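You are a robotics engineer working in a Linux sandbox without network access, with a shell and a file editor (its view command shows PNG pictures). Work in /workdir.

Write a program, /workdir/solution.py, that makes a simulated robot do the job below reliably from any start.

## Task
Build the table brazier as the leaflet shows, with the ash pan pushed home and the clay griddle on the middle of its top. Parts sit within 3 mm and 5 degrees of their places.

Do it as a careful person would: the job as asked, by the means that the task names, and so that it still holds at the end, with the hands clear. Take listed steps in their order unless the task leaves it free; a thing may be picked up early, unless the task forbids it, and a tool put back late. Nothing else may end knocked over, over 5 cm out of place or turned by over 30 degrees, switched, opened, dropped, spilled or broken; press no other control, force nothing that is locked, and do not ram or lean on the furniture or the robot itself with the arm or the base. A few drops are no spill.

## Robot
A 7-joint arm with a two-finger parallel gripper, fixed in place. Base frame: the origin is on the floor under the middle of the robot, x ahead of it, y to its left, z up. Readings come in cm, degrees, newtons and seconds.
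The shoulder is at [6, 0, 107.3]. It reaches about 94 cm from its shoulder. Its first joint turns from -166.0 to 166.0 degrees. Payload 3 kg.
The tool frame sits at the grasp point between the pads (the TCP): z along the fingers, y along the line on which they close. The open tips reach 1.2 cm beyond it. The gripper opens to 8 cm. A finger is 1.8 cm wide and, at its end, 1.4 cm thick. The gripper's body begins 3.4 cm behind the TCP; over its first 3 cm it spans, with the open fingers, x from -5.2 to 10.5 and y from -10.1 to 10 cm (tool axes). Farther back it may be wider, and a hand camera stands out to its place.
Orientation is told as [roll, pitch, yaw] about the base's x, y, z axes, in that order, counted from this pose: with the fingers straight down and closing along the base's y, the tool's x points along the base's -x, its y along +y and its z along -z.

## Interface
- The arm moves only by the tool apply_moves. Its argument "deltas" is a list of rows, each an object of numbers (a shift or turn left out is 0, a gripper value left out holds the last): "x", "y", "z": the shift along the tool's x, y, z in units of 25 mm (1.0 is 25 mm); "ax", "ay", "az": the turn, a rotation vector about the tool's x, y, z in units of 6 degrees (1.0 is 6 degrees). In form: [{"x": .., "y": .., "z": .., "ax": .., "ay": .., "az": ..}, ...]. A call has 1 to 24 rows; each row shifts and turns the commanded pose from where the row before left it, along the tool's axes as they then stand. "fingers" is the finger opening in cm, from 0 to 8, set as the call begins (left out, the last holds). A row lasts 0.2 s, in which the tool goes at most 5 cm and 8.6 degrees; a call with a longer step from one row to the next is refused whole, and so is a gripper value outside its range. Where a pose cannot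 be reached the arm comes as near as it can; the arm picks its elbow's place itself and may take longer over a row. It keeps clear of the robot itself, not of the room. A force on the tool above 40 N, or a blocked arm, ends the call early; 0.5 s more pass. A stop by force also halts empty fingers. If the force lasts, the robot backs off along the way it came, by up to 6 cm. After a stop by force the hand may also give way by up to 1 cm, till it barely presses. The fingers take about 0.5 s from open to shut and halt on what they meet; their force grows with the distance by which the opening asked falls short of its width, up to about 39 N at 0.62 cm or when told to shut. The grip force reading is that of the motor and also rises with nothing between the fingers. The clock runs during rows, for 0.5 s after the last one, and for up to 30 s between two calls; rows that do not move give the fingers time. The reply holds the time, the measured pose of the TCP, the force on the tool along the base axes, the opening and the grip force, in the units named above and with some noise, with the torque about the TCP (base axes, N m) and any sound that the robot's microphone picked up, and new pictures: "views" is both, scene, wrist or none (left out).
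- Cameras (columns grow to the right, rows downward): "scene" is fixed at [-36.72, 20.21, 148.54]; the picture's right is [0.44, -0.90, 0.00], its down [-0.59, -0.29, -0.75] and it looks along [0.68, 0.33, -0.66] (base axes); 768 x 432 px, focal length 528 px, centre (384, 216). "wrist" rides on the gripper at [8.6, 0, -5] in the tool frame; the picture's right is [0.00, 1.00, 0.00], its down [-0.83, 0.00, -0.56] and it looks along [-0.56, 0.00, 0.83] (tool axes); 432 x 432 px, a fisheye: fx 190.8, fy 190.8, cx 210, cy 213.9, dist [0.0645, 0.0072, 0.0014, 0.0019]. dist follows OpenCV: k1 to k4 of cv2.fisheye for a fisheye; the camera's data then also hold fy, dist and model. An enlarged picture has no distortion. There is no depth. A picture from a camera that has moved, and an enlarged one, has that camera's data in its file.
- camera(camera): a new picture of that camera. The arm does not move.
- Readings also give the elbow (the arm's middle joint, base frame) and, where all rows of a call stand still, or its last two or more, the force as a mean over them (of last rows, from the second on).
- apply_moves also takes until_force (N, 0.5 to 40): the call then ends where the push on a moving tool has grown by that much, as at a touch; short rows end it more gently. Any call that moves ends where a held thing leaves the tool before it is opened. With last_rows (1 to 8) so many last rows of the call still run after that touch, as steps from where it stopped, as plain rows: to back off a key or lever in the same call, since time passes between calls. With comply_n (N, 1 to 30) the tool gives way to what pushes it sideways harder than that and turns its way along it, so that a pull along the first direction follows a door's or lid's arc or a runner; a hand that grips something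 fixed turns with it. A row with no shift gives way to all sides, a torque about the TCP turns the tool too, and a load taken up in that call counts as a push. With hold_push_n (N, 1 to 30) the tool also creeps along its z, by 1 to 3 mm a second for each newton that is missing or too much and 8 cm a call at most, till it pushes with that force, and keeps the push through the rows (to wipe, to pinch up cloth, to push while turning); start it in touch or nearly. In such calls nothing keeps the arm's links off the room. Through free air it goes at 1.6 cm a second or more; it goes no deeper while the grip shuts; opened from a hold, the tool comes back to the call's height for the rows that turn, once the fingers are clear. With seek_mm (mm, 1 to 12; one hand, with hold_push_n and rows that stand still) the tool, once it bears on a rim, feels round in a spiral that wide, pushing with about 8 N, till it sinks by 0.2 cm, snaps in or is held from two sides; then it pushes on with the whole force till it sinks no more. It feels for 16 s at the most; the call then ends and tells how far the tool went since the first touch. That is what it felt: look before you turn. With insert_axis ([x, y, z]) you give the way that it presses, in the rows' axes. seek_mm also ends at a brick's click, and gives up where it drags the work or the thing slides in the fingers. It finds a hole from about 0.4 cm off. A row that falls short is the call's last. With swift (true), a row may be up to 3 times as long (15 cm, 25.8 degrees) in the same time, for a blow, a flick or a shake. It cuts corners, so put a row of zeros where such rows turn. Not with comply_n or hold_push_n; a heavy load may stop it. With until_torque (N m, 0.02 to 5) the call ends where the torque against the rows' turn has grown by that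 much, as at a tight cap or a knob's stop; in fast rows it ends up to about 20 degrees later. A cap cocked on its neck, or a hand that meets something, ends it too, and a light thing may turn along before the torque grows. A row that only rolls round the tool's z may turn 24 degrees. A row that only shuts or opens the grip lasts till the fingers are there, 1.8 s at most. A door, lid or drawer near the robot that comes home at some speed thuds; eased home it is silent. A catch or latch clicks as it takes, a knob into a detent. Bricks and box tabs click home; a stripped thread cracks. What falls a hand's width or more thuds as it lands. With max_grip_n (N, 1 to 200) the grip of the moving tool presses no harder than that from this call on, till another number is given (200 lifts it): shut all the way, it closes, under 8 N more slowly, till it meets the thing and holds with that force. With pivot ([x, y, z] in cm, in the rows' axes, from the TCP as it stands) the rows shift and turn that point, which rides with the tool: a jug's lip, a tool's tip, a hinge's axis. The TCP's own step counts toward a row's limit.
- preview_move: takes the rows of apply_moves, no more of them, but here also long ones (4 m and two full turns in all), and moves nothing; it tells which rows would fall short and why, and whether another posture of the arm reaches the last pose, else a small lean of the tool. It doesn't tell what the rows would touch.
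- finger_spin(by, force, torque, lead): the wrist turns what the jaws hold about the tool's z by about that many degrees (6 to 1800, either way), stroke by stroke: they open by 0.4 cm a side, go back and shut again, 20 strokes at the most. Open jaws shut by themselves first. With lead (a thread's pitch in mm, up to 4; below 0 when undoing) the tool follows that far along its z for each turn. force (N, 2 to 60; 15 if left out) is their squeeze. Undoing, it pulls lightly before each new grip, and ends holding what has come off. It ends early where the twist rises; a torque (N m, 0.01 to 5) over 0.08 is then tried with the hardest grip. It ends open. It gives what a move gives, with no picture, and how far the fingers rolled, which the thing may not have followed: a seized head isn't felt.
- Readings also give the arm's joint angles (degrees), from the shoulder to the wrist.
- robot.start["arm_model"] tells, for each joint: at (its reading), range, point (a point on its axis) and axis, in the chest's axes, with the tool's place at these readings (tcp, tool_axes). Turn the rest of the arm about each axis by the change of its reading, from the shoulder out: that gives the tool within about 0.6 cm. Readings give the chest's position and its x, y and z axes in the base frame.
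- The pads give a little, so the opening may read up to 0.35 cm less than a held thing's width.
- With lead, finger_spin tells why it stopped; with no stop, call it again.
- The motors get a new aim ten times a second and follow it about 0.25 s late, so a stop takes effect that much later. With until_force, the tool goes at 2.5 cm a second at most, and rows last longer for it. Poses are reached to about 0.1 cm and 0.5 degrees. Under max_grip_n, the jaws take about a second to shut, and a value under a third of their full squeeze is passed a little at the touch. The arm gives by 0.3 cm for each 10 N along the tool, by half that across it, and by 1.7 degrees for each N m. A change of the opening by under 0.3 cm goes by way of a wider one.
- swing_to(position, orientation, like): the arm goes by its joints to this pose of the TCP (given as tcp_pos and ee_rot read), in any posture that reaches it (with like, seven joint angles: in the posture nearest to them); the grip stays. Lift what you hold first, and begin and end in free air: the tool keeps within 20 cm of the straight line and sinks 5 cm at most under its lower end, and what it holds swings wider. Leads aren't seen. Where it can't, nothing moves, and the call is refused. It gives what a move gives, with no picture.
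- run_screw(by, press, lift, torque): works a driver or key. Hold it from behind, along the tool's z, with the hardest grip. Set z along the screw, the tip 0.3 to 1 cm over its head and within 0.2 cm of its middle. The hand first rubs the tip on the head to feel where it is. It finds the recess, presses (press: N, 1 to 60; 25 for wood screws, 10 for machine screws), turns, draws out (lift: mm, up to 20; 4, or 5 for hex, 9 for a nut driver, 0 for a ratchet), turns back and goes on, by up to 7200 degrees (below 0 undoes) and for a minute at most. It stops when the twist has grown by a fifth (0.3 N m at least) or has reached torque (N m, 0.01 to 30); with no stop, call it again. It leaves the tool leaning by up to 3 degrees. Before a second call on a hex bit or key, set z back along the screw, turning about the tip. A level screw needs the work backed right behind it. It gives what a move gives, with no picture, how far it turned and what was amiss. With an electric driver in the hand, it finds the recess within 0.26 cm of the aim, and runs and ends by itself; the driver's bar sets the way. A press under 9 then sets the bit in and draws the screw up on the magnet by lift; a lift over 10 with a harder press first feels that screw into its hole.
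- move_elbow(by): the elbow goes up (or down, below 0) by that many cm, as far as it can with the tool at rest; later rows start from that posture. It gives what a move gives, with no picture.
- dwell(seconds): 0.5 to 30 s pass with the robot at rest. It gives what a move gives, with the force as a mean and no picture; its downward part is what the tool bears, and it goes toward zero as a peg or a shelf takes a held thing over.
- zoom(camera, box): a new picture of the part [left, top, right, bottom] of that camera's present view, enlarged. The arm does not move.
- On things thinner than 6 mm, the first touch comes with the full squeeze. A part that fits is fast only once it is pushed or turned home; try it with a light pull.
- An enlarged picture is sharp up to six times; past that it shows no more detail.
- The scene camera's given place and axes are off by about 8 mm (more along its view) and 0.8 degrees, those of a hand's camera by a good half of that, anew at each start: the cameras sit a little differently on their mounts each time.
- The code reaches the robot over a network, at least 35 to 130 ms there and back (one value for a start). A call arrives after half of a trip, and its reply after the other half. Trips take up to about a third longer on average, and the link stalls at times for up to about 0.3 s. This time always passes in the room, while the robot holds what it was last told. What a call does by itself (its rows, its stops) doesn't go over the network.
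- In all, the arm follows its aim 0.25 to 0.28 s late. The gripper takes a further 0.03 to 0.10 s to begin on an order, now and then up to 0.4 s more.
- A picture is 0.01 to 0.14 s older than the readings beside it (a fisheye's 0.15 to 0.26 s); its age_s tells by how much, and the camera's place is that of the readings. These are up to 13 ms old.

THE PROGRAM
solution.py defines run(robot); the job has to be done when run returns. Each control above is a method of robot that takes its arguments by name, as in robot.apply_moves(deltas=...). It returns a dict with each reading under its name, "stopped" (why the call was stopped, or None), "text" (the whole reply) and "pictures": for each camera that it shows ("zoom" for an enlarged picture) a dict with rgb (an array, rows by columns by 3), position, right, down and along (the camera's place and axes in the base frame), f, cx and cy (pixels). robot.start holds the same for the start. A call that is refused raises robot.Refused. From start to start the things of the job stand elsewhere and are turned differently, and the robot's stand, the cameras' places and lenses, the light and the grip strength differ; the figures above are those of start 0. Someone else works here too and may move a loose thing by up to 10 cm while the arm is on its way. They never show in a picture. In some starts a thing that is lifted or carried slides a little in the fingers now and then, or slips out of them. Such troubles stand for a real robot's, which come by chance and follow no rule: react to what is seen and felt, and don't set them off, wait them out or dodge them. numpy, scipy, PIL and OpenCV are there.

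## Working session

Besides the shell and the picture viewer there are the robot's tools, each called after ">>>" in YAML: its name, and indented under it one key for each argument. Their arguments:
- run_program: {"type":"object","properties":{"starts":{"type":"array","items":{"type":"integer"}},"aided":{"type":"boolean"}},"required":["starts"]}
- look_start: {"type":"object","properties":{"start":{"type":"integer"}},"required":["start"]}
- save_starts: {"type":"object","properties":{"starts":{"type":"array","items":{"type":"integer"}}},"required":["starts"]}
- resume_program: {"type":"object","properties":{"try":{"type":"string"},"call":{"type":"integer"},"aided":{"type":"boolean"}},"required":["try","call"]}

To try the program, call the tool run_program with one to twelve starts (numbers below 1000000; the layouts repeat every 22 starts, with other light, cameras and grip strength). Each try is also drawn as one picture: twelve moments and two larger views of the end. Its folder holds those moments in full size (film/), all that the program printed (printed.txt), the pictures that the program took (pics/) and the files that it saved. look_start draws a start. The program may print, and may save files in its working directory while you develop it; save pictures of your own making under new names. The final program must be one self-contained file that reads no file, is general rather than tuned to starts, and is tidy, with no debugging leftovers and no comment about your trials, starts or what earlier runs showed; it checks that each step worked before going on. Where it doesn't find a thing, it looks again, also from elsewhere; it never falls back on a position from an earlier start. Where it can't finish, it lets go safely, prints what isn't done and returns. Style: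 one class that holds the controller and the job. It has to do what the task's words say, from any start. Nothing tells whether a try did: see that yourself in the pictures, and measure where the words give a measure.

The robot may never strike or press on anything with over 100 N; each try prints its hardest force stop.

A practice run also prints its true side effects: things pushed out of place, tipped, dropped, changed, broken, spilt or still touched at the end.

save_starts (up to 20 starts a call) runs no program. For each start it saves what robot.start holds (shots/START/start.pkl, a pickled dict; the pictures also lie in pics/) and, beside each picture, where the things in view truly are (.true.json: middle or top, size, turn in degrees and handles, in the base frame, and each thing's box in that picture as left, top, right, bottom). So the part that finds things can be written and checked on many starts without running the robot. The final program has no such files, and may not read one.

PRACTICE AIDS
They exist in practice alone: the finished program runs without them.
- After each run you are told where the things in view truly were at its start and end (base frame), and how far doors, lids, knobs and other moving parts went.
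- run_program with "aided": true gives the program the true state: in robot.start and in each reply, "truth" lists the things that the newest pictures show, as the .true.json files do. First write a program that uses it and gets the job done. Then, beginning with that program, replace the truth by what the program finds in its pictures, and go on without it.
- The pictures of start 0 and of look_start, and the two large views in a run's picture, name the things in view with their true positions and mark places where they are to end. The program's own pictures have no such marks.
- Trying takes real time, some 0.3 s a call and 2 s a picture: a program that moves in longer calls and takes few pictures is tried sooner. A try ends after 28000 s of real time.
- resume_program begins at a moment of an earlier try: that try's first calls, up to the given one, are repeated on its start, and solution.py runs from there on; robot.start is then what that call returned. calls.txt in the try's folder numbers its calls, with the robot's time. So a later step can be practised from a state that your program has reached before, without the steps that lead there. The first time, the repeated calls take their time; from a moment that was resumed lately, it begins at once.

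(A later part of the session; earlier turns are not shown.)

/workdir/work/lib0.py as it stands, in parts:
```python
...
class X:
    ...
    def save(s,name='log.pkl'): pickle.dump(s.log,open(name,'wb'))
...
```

View /workdir/runs/096_start676/film.png

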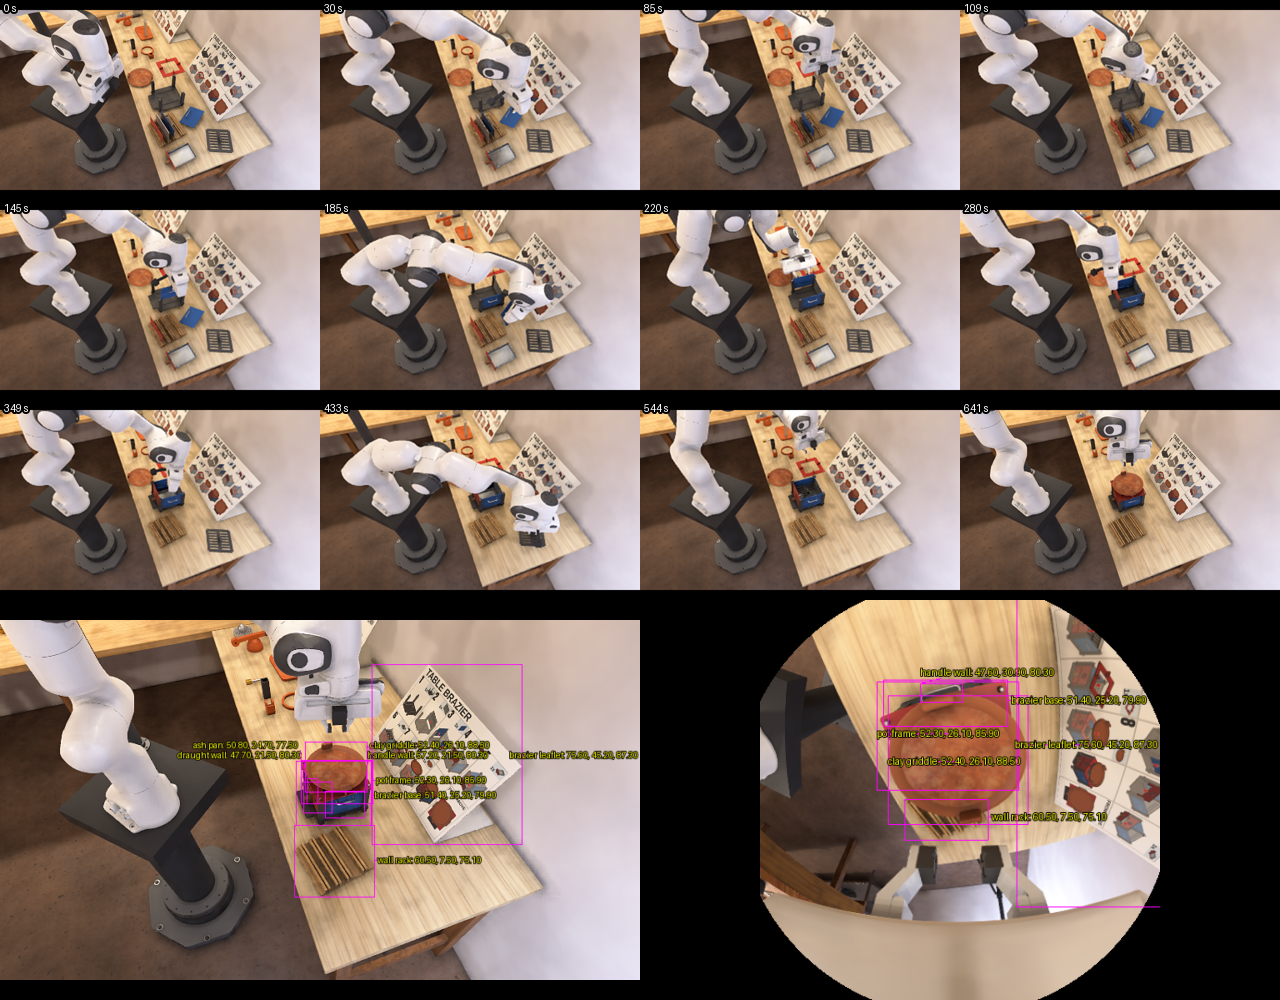

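View /workdir/runs/096_start668/film.png

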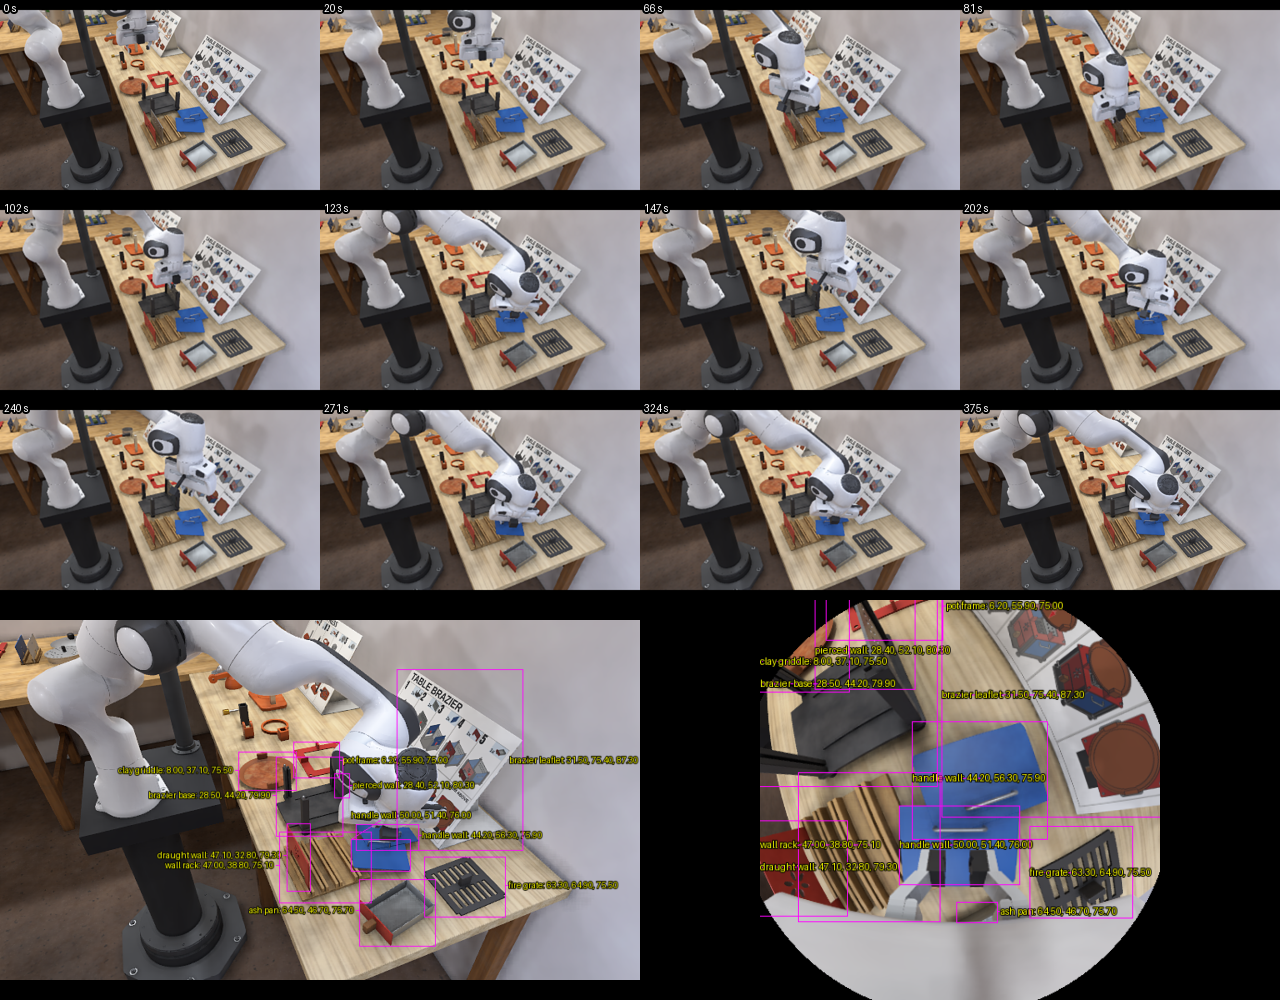

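```bash
cd /workdir; ls runs/096_start676 runs/096_start676/film; ls runs/096_start676/pics | grep png | tail -40 | tr '\n' ' '; echo; tail -75 runs/096_start676/calls.txt | cut -c1-90 | awk 'NR%3==0'
```

```text
runs/096_start676:
calls.txt
film
film.png
pics
printed.txt
solution.py

runs/096_start676/film:
00_0s.png
01_30s.png
02_85s.png
03_109s.png
04_145s.png
05_185s.png
06_220s.png
07_280s.png
08_349s.png
09_433s.png
10_544s.png
11_641s.png
251_wrist.png 253_wrist.png 254_zoom.png 255_zoom.png 262_wrist.png 263_zoom.png 264_zoom.png 283_wrist.png 284_zoom.png 287_wrist.png 288_zoom.png 291_wrist.png 292_zoom.png 298_wrist.png 313_wrist.png 315_wrist.png 317_wrist.png 320_wrist.png 321_zoom.png 323_wrist.png 324_zoom.png 330_wrist.png 332_wrist.png 333_zoom.png 334_zoom.png 342_wrist.png 343_zoom.png 344_zoom.png 356_wrist.png 357_zoom.png 359_wrist.png 360_zoom.png 363_wrist.png 364_zoom.png 370_wrist.png 372_wrist.png 373_zoom.png 374_zoom.png 384_wrist.png 385_zoom.png 
271 514.3 s apply_moves
274 522.5 s apply_moves
277 526.9 s apply_moves
280 543.9 s apply_moves
283 550.0 s apply_moves
286 553.0 s apply_moves
289 558.3 s apply_moves
292 564.7 s apply_moves
295 565.7 s zoom
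298 568.6 s apply_moves
301 572.9 s apply_moves
304 573.9 s zoom
307 580.8 s apply_moves
310 583.1 s apply_moves
313 589.5 s apply_moves
316 597.1 s apply_moves
319 600.9 s apply_moves
322 608.8 s apply_moves
325 613.0 s apply_moves
328 617.7 s apply_moves
331 624.5 s apply_moves
334 627.3 s apply_moves
337 629.6 s apply_moves
340 636.4 s apply_moves
343 641.0 s zoom
```

```bash
cd /workdir; python3 - <<'E'
from PIL import Image
p='runs/096_start676/pics/'
n=['323_wrist','332_wrist','342_wrist','356_wrist','359_wrist','363_wrist']
W=Image.new('RGB',(432*3,432*2))
for i,k in enumerate(n):
    W.paste(Image.open(p+k+'.png').convert('RGB').resize((432,432)),(432*(i%3),432*(i//3)))
W.save('work/chk676.png')
E
```

```text
(no output)
```

View /workdir/work/chk676.png

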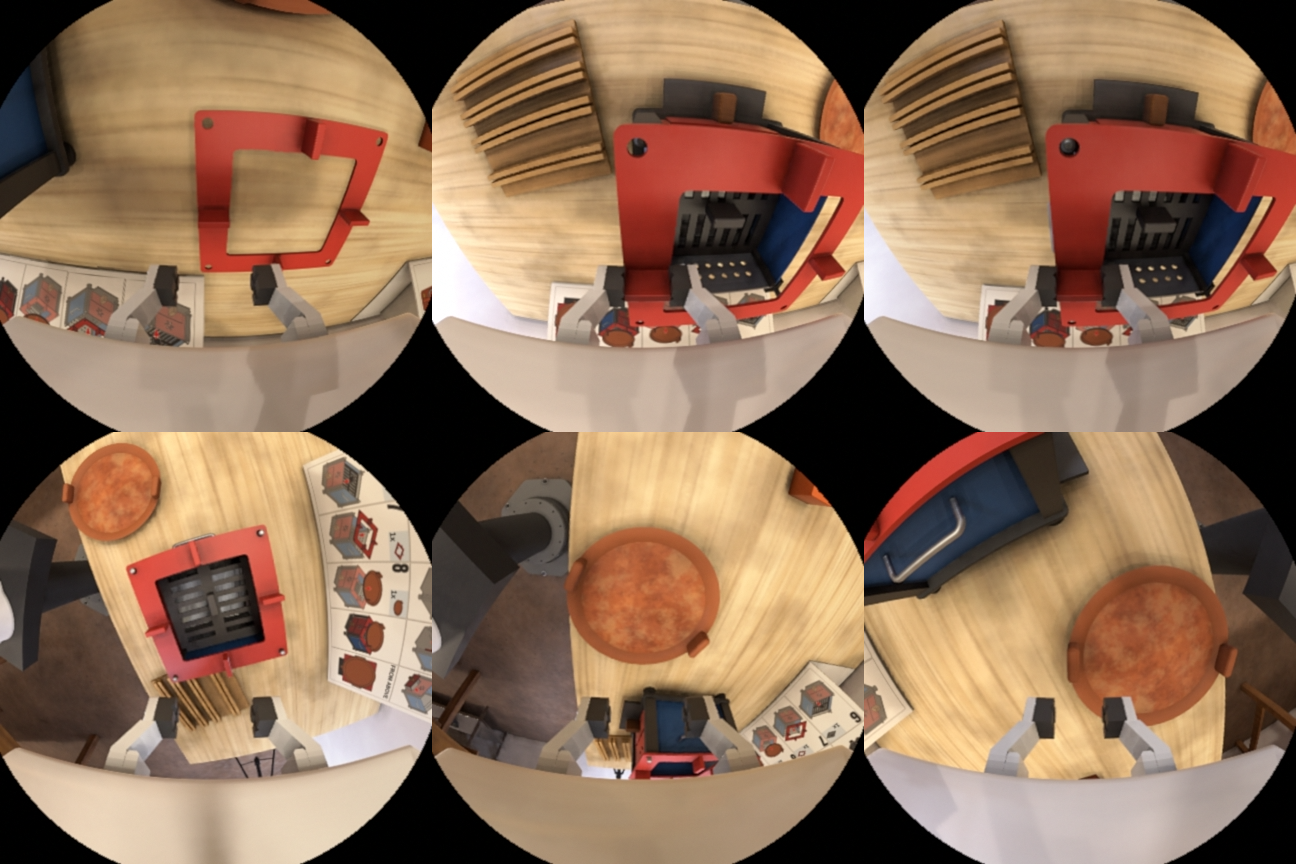

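>>> run_program:
  starts: [677,678,679,680,681,682,683,684,685,686,687,688]

```text
start 677: the program ran to its end; ended at 629 s after 294 calls; force stops 0; side effects: none; picture: runs/097_start677/film.png
truly, at the start (base frame, cm): pierced wall middle [47.7, 42.0, 79.3], turned -8.0 degrees; handle wall middle [48.2, 45.2, 79.3], turned -8.0 degrees; handle wall middle [42.0, 58.7, 75.5], turned -98.0 degrees; draught wall middle [47.3, 38.7, 79.3], turned -8.0 degrees; ash pan middle [65.6, 45.0, 75.7], turned 7.0 degrees; fire grate middle [61.9, 68.2, 75.5], turned 96.0 degrees; pot frame middle [1.7, 63.0, 75.0], turned -4.0 degrees; clay griddle middle [5.6, 43.0, 75.5], turned -88.0 degrees; brazier base middle [28.5, 49.1, 79.9], turned 0.0 degrees; wall rack middle [48.1, 44.7, 75.1], turned -8.0 degrees; brazier leaflet middle [31.5, 80.4, 87.3], turned 0.0 degrees
truly, at the end (base frame, cm): handle wall middle [35.2, 50.5, 80.3], turned -90.0 degrees; handle wall middle [21.7, 50.5, 80.3], turned 90.0 degrees; draught wall middle [28.4, 44.0, 80.3], turned 0.0 degrees; ash pan middle [28.5, 48.4, 77.5], turned 0.0 degrees; fire grate middle [28.5, 50.4, 81.1], turned -180.0 degrees; pot frame middle [28.5, 50.5, 85.9], turned 0.0 degrees; clay griddle middle [28.5, 50.4, 88.5], turned 1.0 degrees; brazier base middle [28.5, 49.1, 79.9], turned 0.0 degrees; wall rack middle [48.1, 44.7, 75.1], turned -8.0 degrees; brazier leaflet middle [31.5, 80.4, 87.3], turned 0.0 degrees

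start 678: the program ran to its end; ended at 696 s after 333 calls; force stops 0; side effects: none; picture: runs/097_start678/film.png
truly, at the start (base frame, cm): pierced wall middle [52.9, 48.4, 79.3], turned 0.0 degrees; handle wall middle [52.9, 51.7, 79.3], turned 0.0 degrees; handle wall middle [34.8, 70.0, 75.5], turned -167.0 degrees; draught wall middle [52.8, 45.1, 79.3], turned 0.0 degrees; ash pan middle [70.0, 47.8, 75.7], turned -27.0 degrees; fire grate middle [57.9, 67.5, 75.5], turned -88.0 degrees; pot frame middle [11.0, 67.5, 75.0], turned 0.0 degrees; clay griddle middle [13.0, 49.0, 75.5], turned 20.0 degrees
truly, at the end (base frame, cm): handle wall middle [40.2, 55.4, 80.3], turned -90.0 degrees; handle wall middle [26.7, 55.4, 80.3], turned 90.0 degrees; draught wall middle [33.4, 49.0, 80.3], turned 0.0 degrees; ash pan middle [33.6, 53.4, 77.5], turned 0.0 degrees; fire grate middle [33.5, 55.5, 81.1], turned -180.0 degrees; pot frame middle [33.5, 55.5, 85.9], turned 0.0 degrees; clay griddle middle [33.7, 55.5, 88.5], turned 1.0 degrees; brazier base middle [33.5, 54.1, 79.9], turned 0.0 degrees; wall rack middle [52.9, 51.1, 75.1], turned 0.0 degrees; brazier leaflet middle [36.5, 85.4, 87.3], turned 0.0 degrees
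the griddle is no longer where it was

start 679: the program ran to its end; ended at 597 s after 304 calls; force stops 0; side effects: none; picture: runs/097_start679/film.png
truly, at the start (base frame, cm): pierced wall middle [56.7, 2.4, 79.3], turned -51.0 degrees; handle wall middle [59.2, 4.4, 79.3], turned -51.0 degrees; handle wall middle [67.5, 18.4, 75.5], turned -60.0 degrees; draught wall middle [54.1, 0.3, 79.3], turned -51.0 degrees; ash pan middle [69.0, -8.8, 75.7], turned -43.0 degrees; fire grate middle [82.7, 7.9, 75.5], turned 93.0 degrees; pot frame middle [41.4, 47.0, 75.0], turned -45.0 degrees; clay griddle middle [24.9, 33.0, 75.5], turned -80.0 degrees; brazier base middle [47.8, 21.7, 79.9], turned -45.0 degrees; ring bracket middle [18.7, 55.7, 75.7], turned -41.0 degrees; hinge fork middle [11.9, 48.2, 76.8], turned -45.0 degrees; brazier leaflet middle [72.0, 41.6, 87.3], turned -45.0 degrees
truly, at the end (base frame, cm): handle wall middle [53.6, 17.8, 80.3], turned -135.0 degrees; handle wall middle [44.1, 27.4, 80.3], turned 45.0 degrees; draught wall middle [44.2, 18.0, 80.3], turned -45.0 degrees; ash pan middle [47.4, 21.1, 77.5], turned -45.0 degrees; fire grate middle [48.9, 22.6, 81.1], turned 135.0 degrees; pot frame middle [48.8, 22.7, 85.9], turned -45.0 degrees; clay griddle middle [48.8, 22.7, 88.5], turned -46.0 degrees; brazier base middle [47.8, 21.7, 79.9], turned -45.0 degrees; brazier leaflet middle [72.0, 41.6, 87.3], turned -45.0 degrees; wall rack middle [58.8, 4.1, 75.1], turned -51.0 degrees
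the pot frame slipped out of the fingers

start 680: the program ran to its end; ended at 688 s after 318 calls; force stops 0; side effects: none; picture: runs/097_start680/film.png
truly, at the start (base frame, cm): pierced wall middle [48.3, 26.9, 79.3], turned -40.0 degrees; handle wall middle [57.8, 36.3, 75.8], turned -34.0 degrees; handle wall middle [45.7, 60.5, 75.5], turned -42.0 degrees; draught wall middle [46.1, 24.3, 79.3], turned -40.0 degrees; ash pan middle [71.6, 23.3, 75.7], turned -63.0 degrees; fire grate middle [80.1, 41.6, 75.5], turned 47.0 degrees; pot frame middle [31.1, 71.1, 75.0], turned -45.0 degrees; clay griddle middle [14.5, 60.7, 75.5], turned 39.0 degrees
truly, at the end (base frame, cm): pierced wall middle [43.0, 52.0, 80.3], turned -45.0 degrees; handle wall middle [43.0, 42.6, 80.3], turned -135.0 degrees; draught wall middle [33.6, 42.7, 80.3], turned -45.0 degrees; ash pan middle [36.7, 45.9, 77.5], turned -45.0 degrees; fire grate middle [38.2, 47.4, 81.1], turned 135.0 degrees; pot frame middle [38.2, 47.3, 85.9], turned -45.0 degrees; clay griddle middle [38.2, 47.3, 88.5], turned -46.0 degrees; brazier base middle [37.2, 46.4, 79.9], turned -45.0 degrees; wall rack middle [50.0, 29.0, 75.1], turned -40.0 degrees; brazier leaflet middle [61.4, 66.4, 87.3], turned -45.0 degrees
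the pot frame is no longer where it was

start 681: the program ran to its end; ended at 590 s after 282 calls; force stops 0; side effects: none; picture: runs/097_start681/film.png
truly, at the start (base frame, cm): pierced wall middle [46.0, 46.4, 79.3], turned -2.0 degrees; handle wall middle [47.2, 49.5, 79.3], turned 178.0 degrees; handle wall middle [40.7, 65.6, 75.5], turned -77.0 degrees; draught wall middle [45.9, 43.1, 79.3], turned -2.0 degrees; ash pan middle [64.5, 47.9, 75.7], turned -147.0 degrees; fire grate middle [56.0, 66.6, 75.5], turned 85.0 degrees; pot frame middle [6.6, 67.5, 75.0], turned 0.0 degrees; clay griddle middle [6.1, 45.3, 75.5], turned 44.0 degrees
truly, at the end (base frame, cm): handle wall middle [35.2, 55.5, 80.3], turned -90.0 degrees; handle wall middle [21.8, 55.6, 80.3], turned 90.0 degrees; draught wall middle [28.4, 49.0, 80.3], turned 0.0 degrees; ash pan middle [28.6, 53.5, 77.5], turned 0.0 degrees; pot frame middle [28.4, 55.5, 85.9], turned 0.0 degrees; clay griddle middle [28.5, 55.4, 88.5], turned 1.0 degrees; brazier base middle [28.5, 54.2, 79.9], turned 0.0 degrees; wall rack middle [46.1, 49.1, 75.1], turned -2.0 degrees; brazier leaflet middle [31.5, 85.4, 87.3], turned 0.0 degrees

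start 682: the program ran to its end; ended at 668 s after 308 calls; force stops 0; side effects: none; picture: runs/097_start682/film.png
truly, at the start (base frame, cm): pierced wall middle [43.0, 47.6, 79.3], turned -9.0 degrees; handle wall middle [43.5, 50.8, 79.3], turned -9.0 degrees; handle wall middle [36.1, 67.9, 75.5], turned -96.0 degrees; draught wall middle [42.5, 44.3, 79.3], turned -9.0 degrees; ash pan middle [60.7, 46.4, 75.7], turned -4.0 degrees; fire grate middle [57.2, 72.0, 75.5], turned 166.0 degrees; pot frame middle [1.0, 67.5, 75.0], turned 0.0 degrees; clay griddle middle [2.8, 48.9, 75.5], turned 21.0 degrees; hinge fork middle [-20.7, 47.5, 76.8], turned 0.0 degrees; ring bracket middle [-21.1, 57.6, 75.7], turned 4.0 degrees; column sleeve middle [-30.0, 48.5, 77.7], turned 0.0 degrees; hinge pin middle [-40.0, 45.7, 74.9], turned 0.0 degrees
truly, at the end (base frame, cm): handle wall middle [30.3, 55.5, 80.3], turned -91.0 degrees; handle wall middle [16.7, 55.6, 80.3], turned 90.0 degrees; draught wall middle [23.5, 49.0, 80.3], turned 0.0 degrees; ash pan middle [23.7, 53.5, 77.5], turned 0.0 degrees; pot frame middle [23.5, 55.6, 85.9], turned 0.0 degrees; clay griddle middle [23.5, 55.6, 88.5], turned -1.0 degrees; brazier base middle [23.5, 54.2, 79.9], turned 0.0 degrees; wall rack middle [43.5, 50.3, 75.1], turned -9.0 degrees; brazier leaflet middle [26.5, 85.4, 87.3], turned 0.0 degrees

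start 683: the program ran to its end; ended at 631 s after 317 calls; force stops 0; side effects: none; picture: runs/097_start683/film.png
truly, at the start (base frame, cm): pierced wall middle [51.4, 36.1, 79.3], turned -3.0 degrees; handle wall middle [48.0, 56.4, 75.5], turned -115.0 degrees; handle wall middle [51.7, 43.9, 79.3], turned -3.0 degrees; draught wall middle [51.2, 32.7, 79.3], turned -3.0 degrees; ash pan middle [69.6, 36.3, 75.7], turned -6.0 degrees; fire grate middle [67.2, 59.0, 75.5], turned 82.0 degrees; pot frame middle [5.7, 60.2, 75.0], turned -90.0 degrees; clay griddle middle [13.0, 39.0, 75.5], turned 20.0 degrees; wall rack middle [51.5, 38.9, 75.1], turned -3.0 degrees
truly, at the end (base frame, cm): handle wall middle [40.2, 45.5, 80.3], turned -90.0 degrees; draught wall middle [33.4, 39.0, 80.3], turned 0.0 degrees; ash pan middle [33.6, 43.5, 77.5], turned 0.0 degrees; pot frame middle [33.5, 45.5, 85.9], turned -89.0 degrees; clay griddle middle [33.5, 45.5, 88.5], turned 1.0 degrees; brazier base middle [33.5, 44.2, 79.9], turned 0.0 degrees; wall rack middle [51.5, 38.6, 75.1], turned -2.0 degrees; brazier leaflet middle [36.5, 75.4, 87.3], turned 0.0 degrees

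start 684: the program ran to its end; ended at 632 s after 327 calls; force stops 0; side effects: none; picture: runs/097_start684/film.png
truly, at the start (base frame, cm): pierced wall middle [47.3, 40.8, 79.3], turned -4.0 degrees; handle wall middle [44.5, 59.5, 75.5], turned -52.0 degrees; handle wall middle [47.9, 48.6, 79.3], turned -4.0 degrees; draught wall middle [47.0, 37.5, 79.3], turned -4.0 degrees; ash pan middle [63.4, 40.8, 75.7], turned 173.0 degrees; fire grate middle [62.5, 63.8, 75.5], turned 102.0 degrees; pot frame middle [6.0, 62.5, 75.0], turned 0.0 degrees; clay griddle middle [4.9, 42.5, 75.5], turned 106.0 degrees; hinge fork middle [-15.7, 42.5, 76.8], turned 0.0 degrees; ring bracket middle [-16.1, 52.6, 75.7], turned 4.0 degrees; column sleeve middle [-25.0, 43.5, 77.7], turned 0.0 degrees; brazier base middle [28.5, 49.1, 79.9], turned 0.0 degrees
truly, at the end (base frame, cm): handle wall middle [21.7, 50.5, 80.3], turned 90.0 degrees; handle wall middle [35.3, 50.5, 80.3], turned -90.0 degrees; draught wall middle [28.5, 44.0, 80.3], turned 0.0 degrees; ash pan middle [28.4, 48.5, 77.5], turned 0.0 degrees; fire grate middle [28.6, 50.6, 81.1], turned -180.0 degrees; pot frame middle [28.5, 50.6, 85.9], turned 0.0 degrees; clay griddle middle [28.5, 50.6, 88.5], turned -178.0 degrees; brazier base middle [28.5, 49.2, 79.9], turned 0.0 degrees; wall rack middle [47.5, 43.6, 75.1], turned -5.0 degrees; brazier leaflet middle [31.5, 80.4, 87.3], turned 0.0 degrees

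start 685: the program ran to its end; ended at 661 s after 327 calls; force stops 0; side effects: none; picture: runs/097_start685/film.png
truly, at the start (base frame, cm): pierced wall middle [42.1, 42.0, 79.3], turned -4.0 degrees; handle wall middle [42.4, 45.3, 79.3], turned -4.0 degrees; handle wall middle [39.5, 57.3, 75.6], turned -15.0 degrees; draught wall middle [41.9, 38.7, 79.3], turned -4.0 degrees; ash pan middle [59.0, 42.3, 75.7], turned -17.0 degrees; fire grate middle [56.9, 64.8, 75.5], turned -16.0 degrees; pot frame middle [1.0, 62.5, 75.0], turned 0.0 degrees; clay griddle middle [3.0, 44.0, 75.5], turned 20.0 degrees; hinge fork middle [-20.7, 42.5, 76.8], turned 0.0 degrees; ring bracket middle [-21.1, 52.6, 75.7], turned 4.0 degrees; column sleeve middle [-30.0, 43.5, 77.7], turned 0.0 degrees; brazier base middle [23.5, 49.1, 79.9], turned 0.0 degrees
truly, at the end (base frame, cm): handle wall middle [30.4, 50.3, 80.3], turned -90.0 degrees; draught wall middle [23.6, 43.9, 80.3], turned 0.0 degrees; ash pan middle [23.7, 48.3, 77.5], turned 0.0 degrees; fire grate middle [23.7, 50.4, 81.1], turned 0.0 degrees; pot frame middle [23.6, 50.5, 85.9], turned 0.0 degrees; clay griddle middle [23.5, 50.6, 88.5], turned -1.0 degrees; brazier base middle [23.6, 49.0, 79.9], turned 0.0 degrees; wall rack middle [42.4, 44.9, 75.1], turned -4.0 degrees; brazier leaflet middle [26.5, 80.4, 87.3], turned 0.0 degrees
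the griddle is no longer where it was

start 686: the program ran to its end; ended at 402 s after 152 calls; force stops 0; side effects: none; picture: runs/097_start686/film.png
truly, at the start (base frame, cm): pierced wall middle [43.0, 37.2, 79.3], turned 0.0 degrees; handle wall middle [31.1, 58.2, 75.5], turned -168.0 degrees; handle wall middle [42.8, 29.0, 75.8], turned 38.0 degrees; draught wall middle [43.0, 33.9, 79.3], turned 0.0 degrees; ash pan middle [58.5, 41.1, 75.7], turned 0.0 degrees; fire grate middle [56.0, 58.0, 75.5], turned 0.0 degrees; pot frame middle [1.0, 57.5, 75.0], turned 0.0 degrees; clay griddle middle [3.0, 39.0, 75.5], turned 20.0 degrees; wall rack middle [43.0, 40.0, 75.1], turned 0.0 degrees; brazier base middle [23.5, 44.1, 79.9], turned 0.0 degrees
truly, at the end (base frame, cm): pierced wall middle [23.6, 52.0, 80.3], turned 0.0 degrees; handle wall middle [20.6, 61.5, 75.0], turned 179.0 degrees; handle wall middle [30.3, 45.4, 80.3], turned -90.0 degrees; draught wall middle [43.1, 33.8, 79.3], turned 0.0 degrees; ash pan middle [58.5, 41.1, 75.7], turned 0.0 degrees; fire grate middle [56.0, 58.0, 75.5], turned 0.0 degrees; pot frame middle [1.0, 57.5, 75.0], turned 0.0 degrees; clay griddle middle [3.0, 39.0, 75.5], turned 20.0 degrees; brazier leaflet middle [26.5, 75.7, 87.3], turned 0.0 degrees; brazier base middle [23.5, 44.1, 79.9], turned 0.0 degrees; wall rack middle [43.0, 40.0, 75.1], turned 0.0 degrees
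the handle wall slipped out of the fingers
the hand cannot get at the handle wall
the hand cannot get at the handle wall
the hand cannot get at the handle wall
the hand cannot get at the handle wall
the hand cannot get at the handle wall
Not done: handle wall, draught wall, ash pan, grate, pot frame, griddle

start 687: the program ran to its end; ended at 630 s after 315 calls; force stops 0; side effects: none; picture: runs/097_start687/film.png
truly, at the start (base frame, cm): pierced wall middle [58.8, 4.4, 79.3], turned -44.0 degrees; handle wall middle [61.1, 6.7, 79.3], turned -44.0 degrees; handle wall middle [72.8, 18.9, 75.5], turned -99.0 degrees; draught wall middle [56.5, 2.0, 79.3], turned -44.0 degrees; ash pan middle [74.0, -3.1, 75.7], turned -36.0 degrees; fire grate middle [87.8, 8.8, 75.5], turned 143.0 degrees; pot frame middle [44.9, 50.6, 75.0], turned -45.0 degrees; clay griddle middle [33.2, 36.1, 75.5], turned -25.0 degrees
truly, at the end (base frame, cm): handle wall middle [57.2, 21.5, 80.3], turned -135.0 degrees; handle wall middle [47.6, 31.0, 80.3], turned 45.0 degrees; draught wall middle [47.8, 21.5, 80.3], turned -45.0 degrees; ash pan middle [50.9, 24.7, 77.5], turned -45.0 degrees; fire grate middle [52.3, 26.1, 81.1], turned 135.0 degrees; pot frame middle [52.3, 26.3, 85.9], turned -45.0 degrees; clay griddle middle [52.5, 26.3, 88.5], turned -46.0 degrees; brazier base middle [51.4, 25.2, 79.9], turned -45.0 degrees; brazier leaflet middle [75.6, 45.2, 87.3], turned -45.0 degrees; wall rack middle [60.8, 6.4, 75.1], turned -44.0 degrees
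the ash pan is no longer where it was

start 688: the program ran to its end; ended at 783 s after 369 calls; force stops 0; side effects: none; picture: runs/097_start688/film.png
truly, at the start (base frame, cm): pierced wall middle [51.8, 37.6, 79.3], turned -7.0 degrees; handle wall middle [65.8, 49.1, 75.5], turned -162.0 degrees; handle wall middle [51.4, 52.6, 75.6], turned 128.0 degrees; draught wall middle [51.4, 34.2, 79.3], turned -7.0 degrees; ash pan middle [70.3, 33.9, 75.7], turned -28.0 degrees; fire grate middle [69.3, 62.4, 75.5], turned 69.0 degrees; pot frame middle [11.0, 57.5, 75.0], turned 0.0 degrees; clay griddle middle [11.5, 38.1, 75.5], turned 166.0 degrees; ring bracket middle [-11.1, 47.6, 75.7], turned 4.0 degrees; hinge fork middle [-10.7, 37.5, 76.8], turned 0.0 degrees; column sleeve middle [-20.0, 38.5, 77.7], turned 0.0 degrees; brazier base middle [33.5, 44.1, 79.9], turned 0.0 degrees
truly, at the end (base frame, cm): handle wall middle [40.3, 45.7, 80.3], turned -90.0 degrees; draught wall middle [33.6, 39.1, 80.3], turned 0.0 degrees; ash pan middle [33.6, 43.6, 77.5], turned 0.0 degrees; pot frame middle [33.5, 45.7, 85.9], turned 1.0 degrees; clay griddle middle [33.4, 45.7, 88.5], turned -179.0 degrees; brazier base middle [33.5, 44.3, 79.9], turned 0.0 degrees; wall rack middle [52.1, 40.3, 75.1], turned -7.0 degrees; brazier leaflet middle [36.5, 75.4, 87.3], turned 0.0 degrees
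the griddle is no longer where it was
```

```bash
cd /workdir; cmp solution.py runs/096_start676/solution.py && echo same
```

```text
same
```

View /workdir/runs/097_start686/film.png

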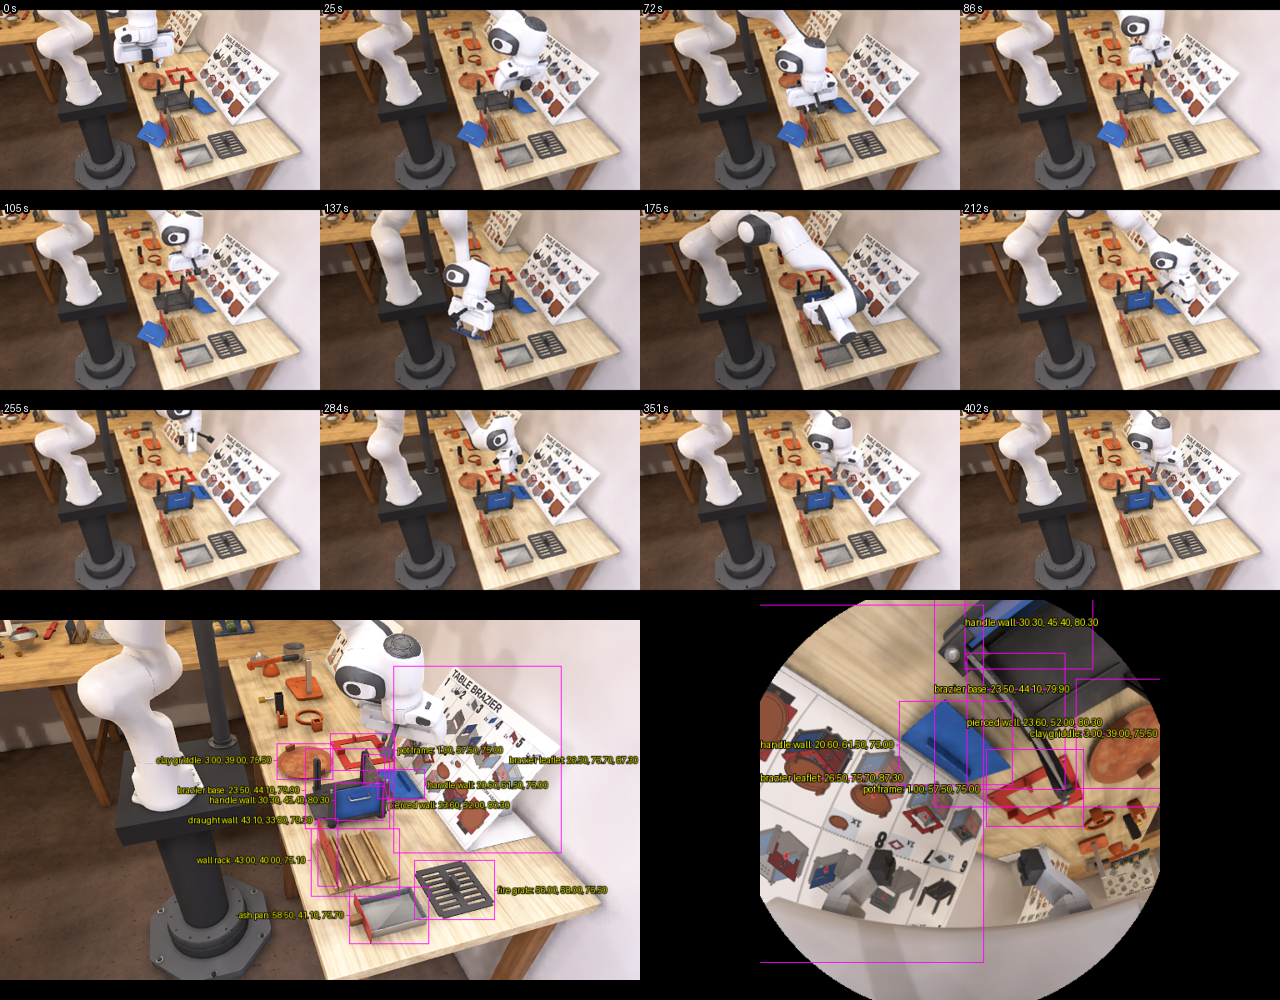

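```bash
cd /workdir; for s in 680 681 682 683 685 688; do echo -n "$s: "; ls runs/097_start$s/pics | grep 'wrist.png' | tail -9 | tr '\n' ' '; echo; done; grep -n "cannot get at" -B30 src/*.py | cut -c1-170 | tail -90
```

```text
680: 306_wrist.png 314_wrist.png 316_wrist.png 332_wrist.png 335_wrist.png 338_wrist.png 345_wrist.png 347_wrist.png 358_wrist.png 
681: 271_wrist.png 279_wrist.png 281_wrist.png 297_wrist.png 300_wrist.png 303_wrist.png 310_wrist.png 313_wrist.png 321_wrist.png 
682: 296_wrist.png 303_wrist.png 305_wrist.png 318_wrist.png 321_wrist.png 327_wrist.png 334_wrist.png 336_wrist.png 349_wrist.png 
683: 305_wrist.png 313_wrist.png 315_wrist.png 327_wrist.png 330_wrist.png 333_wrist.png 340_wrist.png 342_wrist.png 357_wrist.png 
685: 326_wrist.png 329_wrist.png 333_wrist.png 339_wrist.png 342_wrist.png 347_wrist.png 354_wrist.png 357_wrist.png 366_wrist.png 
688: 379_wrist.png 382_wrist.png 385_wrist.png 389_wrist.png 392_wrist.png 395_wrist.png 402_wrist.png 405_wrist.png 413_wrist.png 
src/k_handle.py-179-        """Sets the held item down on the table or on the rack."""
src/k_handle.py-180-        item = self.held
src/k_handle.py-181-        self.travel(shift(z=3) @ pose @ inverse(item.in_hand))
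src/k_handle.py-182-        self.sink(pose[2, 3])
src/k_handle.py-183-        self.let_go()
src/k_handle.py-184-        become(item, thing(item.kind, pose, item.kind.endswith("wall")))
src/k_handle.py-185-
src/k_handle.py-186-    def put_back(self):
src/k_handle.py-187-        """Lowers the held item where it was taken, or else where it is, till it touches, and lets go."""
src/k_handle.py-188-        item = self.held
src/k_handle.py-189-        try:
src/k_handle.py-190-            if self.on_base(item):
src/k_handle.py-191-                self.step(max(self.level() + PIN_TOP + 0.5 - item.pose[2, 3], 0) * Z, 0.5, until_force=15)
src/k_handle.py-192-            self.travel(shift(z=4) @ item.source)
src/k_handle.py-193-            self.servo(shift(z=4) @ item.source @ item.in_hand)
src/k_handle.py-194-        except RuntimeError as mishap:
src/k_handle.py-195-            print(mishap)
src/k_handle.py-196-        if self.held:
src/k_handle.py-197-            self.step((self.level() - lowest(blocks_of([item])) - 0.3) * Z, 0.3, until_force=4)
src/k_handle.py-198-            self.let_go()
src/k_handle.py-199-            self.dropped = item
src/k_handle.py-200-
src/k_handle.py-201-    def push_home(self, pan):
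src/k_handle.py-202-        """Pushes the ash pan in with the shut fingers until it stops."""
src/k_handle.py-203-        home = self.base.pose @ PLACES[pan.kind]
src/k_handle.py-204-        short = -carry(inverse(home), pan.pose[:3, 3])[1]
src/k_handle.py-205-        chains = [[shift(z=z) @ home @ shift(y=-y) @ push for y, z in ((short + 1, 3), (short + 1, 0), (0, 0))]
src/k_handle.py-206-                  for push in pushes()]
src/k_handle.py-207-        merits = self.ease(chains, 0, blocks_of(self.others(pan)))
src/k_handle.py-208-        if merits.max() <= 0:
src/k_handle.py:209:            raise RuntimeError("the hand cannot get at the ash pan's knob")
--
src/l_job.py-26-            return self.push_home(item)
src/l_job.py-27-        goals = [place]
src/l_job.py-28-        if place is WALL_PLACES["right"]:      # the other side may serve for the time being
src/l_job.py-29-            if any(self.in_the_way(other, place) for other in self.others(item) if other.kind == item.kind):
src/l_job.py-30-                goals = [] if item.placed else [WALL_PLACES["left"]]
src/l_job.py-31-            elif lies(item):
src/l_job.py-32-                goals.append(WALL_PLACES["left"])
src/l_job.py-33-        options = [self.fittings(item, [goal]) for goal in goals]
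src/l_job.py-34-        for need, sideways in ((0.7, False), (0.3, False), (0.3, True), (0.1, True), (0.02, True))[item.fallen:]:
src/l_job.py-35-            usable = [[grip for grip in grips if grip.merit > need and (sideways or grip.feel or not grip.short)]
src/l_job.py-36-                      for grips in options]
src/l_job.py-37-            for grips in filter(None, usable):
src/l_job.py-38-                grip = self.best_grip(item, grips, need)
src/l_job.py-39-                if grip:
src/l_job.py-40-                    self.take(item, grip, views)
src/l_job.py-41-                    return self.fit_in(grip.place)
src/l_job.py-42-            grips = sum(usable, [])
src/l_job.py-43-            for leans in self.slides(item) if grips else ():
src/l_job.py-44-                slide = self.slide_for(item, grips, need, leans)
src/l_job.py-45-                if slide:
src/l_job.py-46-                    return self.slide(item, *slide, views)
src/l_job.py-47-            stopover = grips and self.stopover_for(item, grips, need)
src/l_job.py-48-            if stopover:
src/l_job.py-49-                self.take(item, stopover[0], views)
src/l_job.py-50-                return self.put_down(stopover[1])
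src/l_job.py-51-        for need, leans in product((0.5, 0.1), self.slides(item)):
src/l_job.py-52-            slide = lifts_for(item) and self.slide_for(item, lifts_for(item), need, leans)
src/l_job.py-53-            if slide:
src/l_job.py-54-                return self.slide(item, *slide, views)
src/l_job.py-55-        self.stuck = item
src/l_job.py:56:        raise RuntimeError(f"the hand cannot get at the {item.kind}")
```

```bash
cd /workdir; python3 - <<'E'
from PIL import Image, ImageDraw
n=[(680,'332'),(681,'297'),(682,'318'),(683,'327'),(685,'339'),(688,'379')]
W=Image.new('RGB',(432*3,432*2))
for i,(s,k) in enumerate(n):
    im=Image.open(f'runs/097_start{s}/pics/{k}_wrist.png').convert('RGB')
    ImageDraw.Draw(im).text((5,5),str(s),fill='yellow')
    W.paste(im,(432*(i%3),432*(i//3)))
W.save('work/chk097.png')
n=[(680,'358'),(681,'321'),(682,'349'),(683,'357'),(685,'366'),(688,'413')]
W=Image.new('RGB',(432*3,432*2))
for i,(s,k) in enumerate(n):
    im=Image.open(f'runs/097_start{s}/pics/{k}_wrist.png').convert('RGB')
    ImageDraw.Draw(im).text((5,5),str(s),fill='yellow')
    W.paste(im,(432*(i%3),432*(i//3)))
W.save('work/chk097b.png')
E
```

```text
(no output)
```

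View /workdir/work/chk097.png

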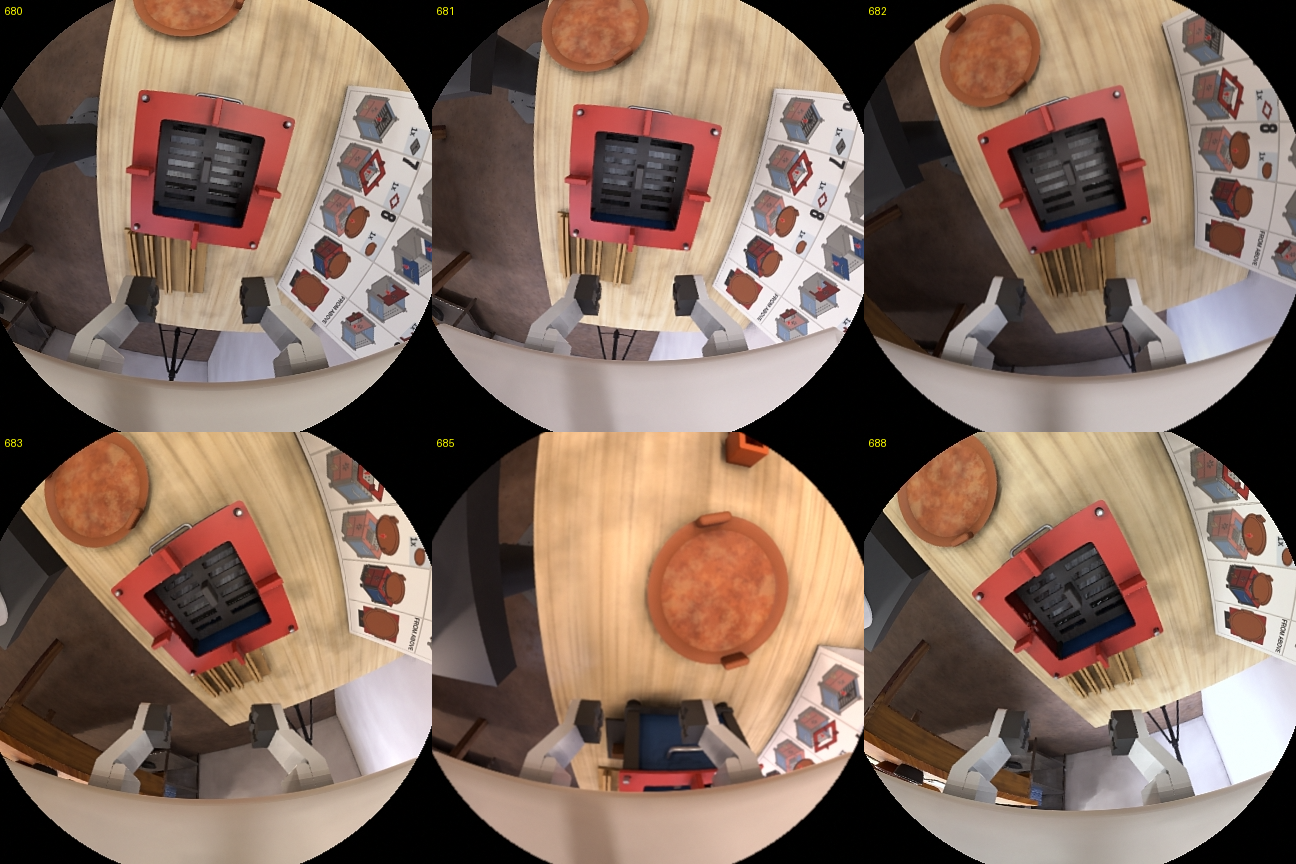

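View /workdir/work/chk097b.png

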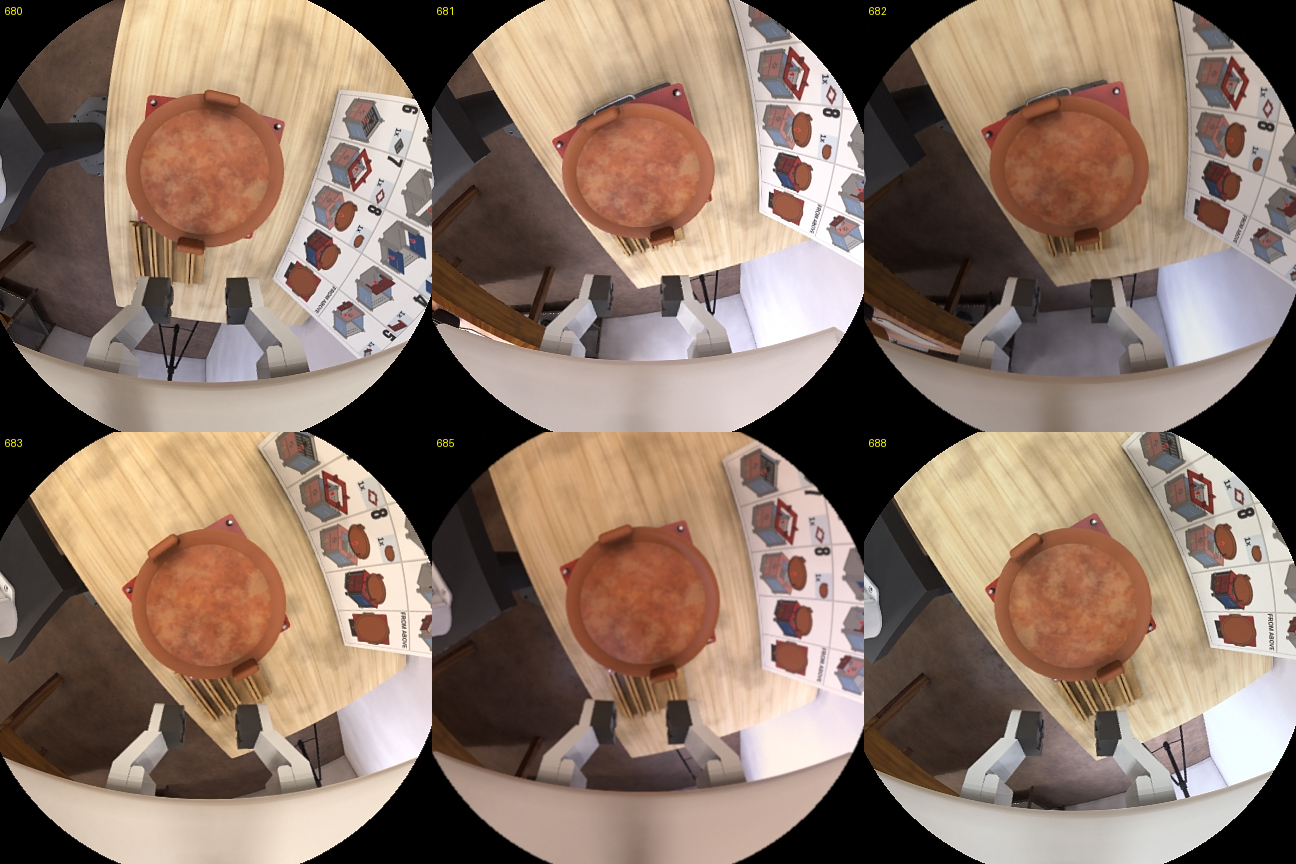

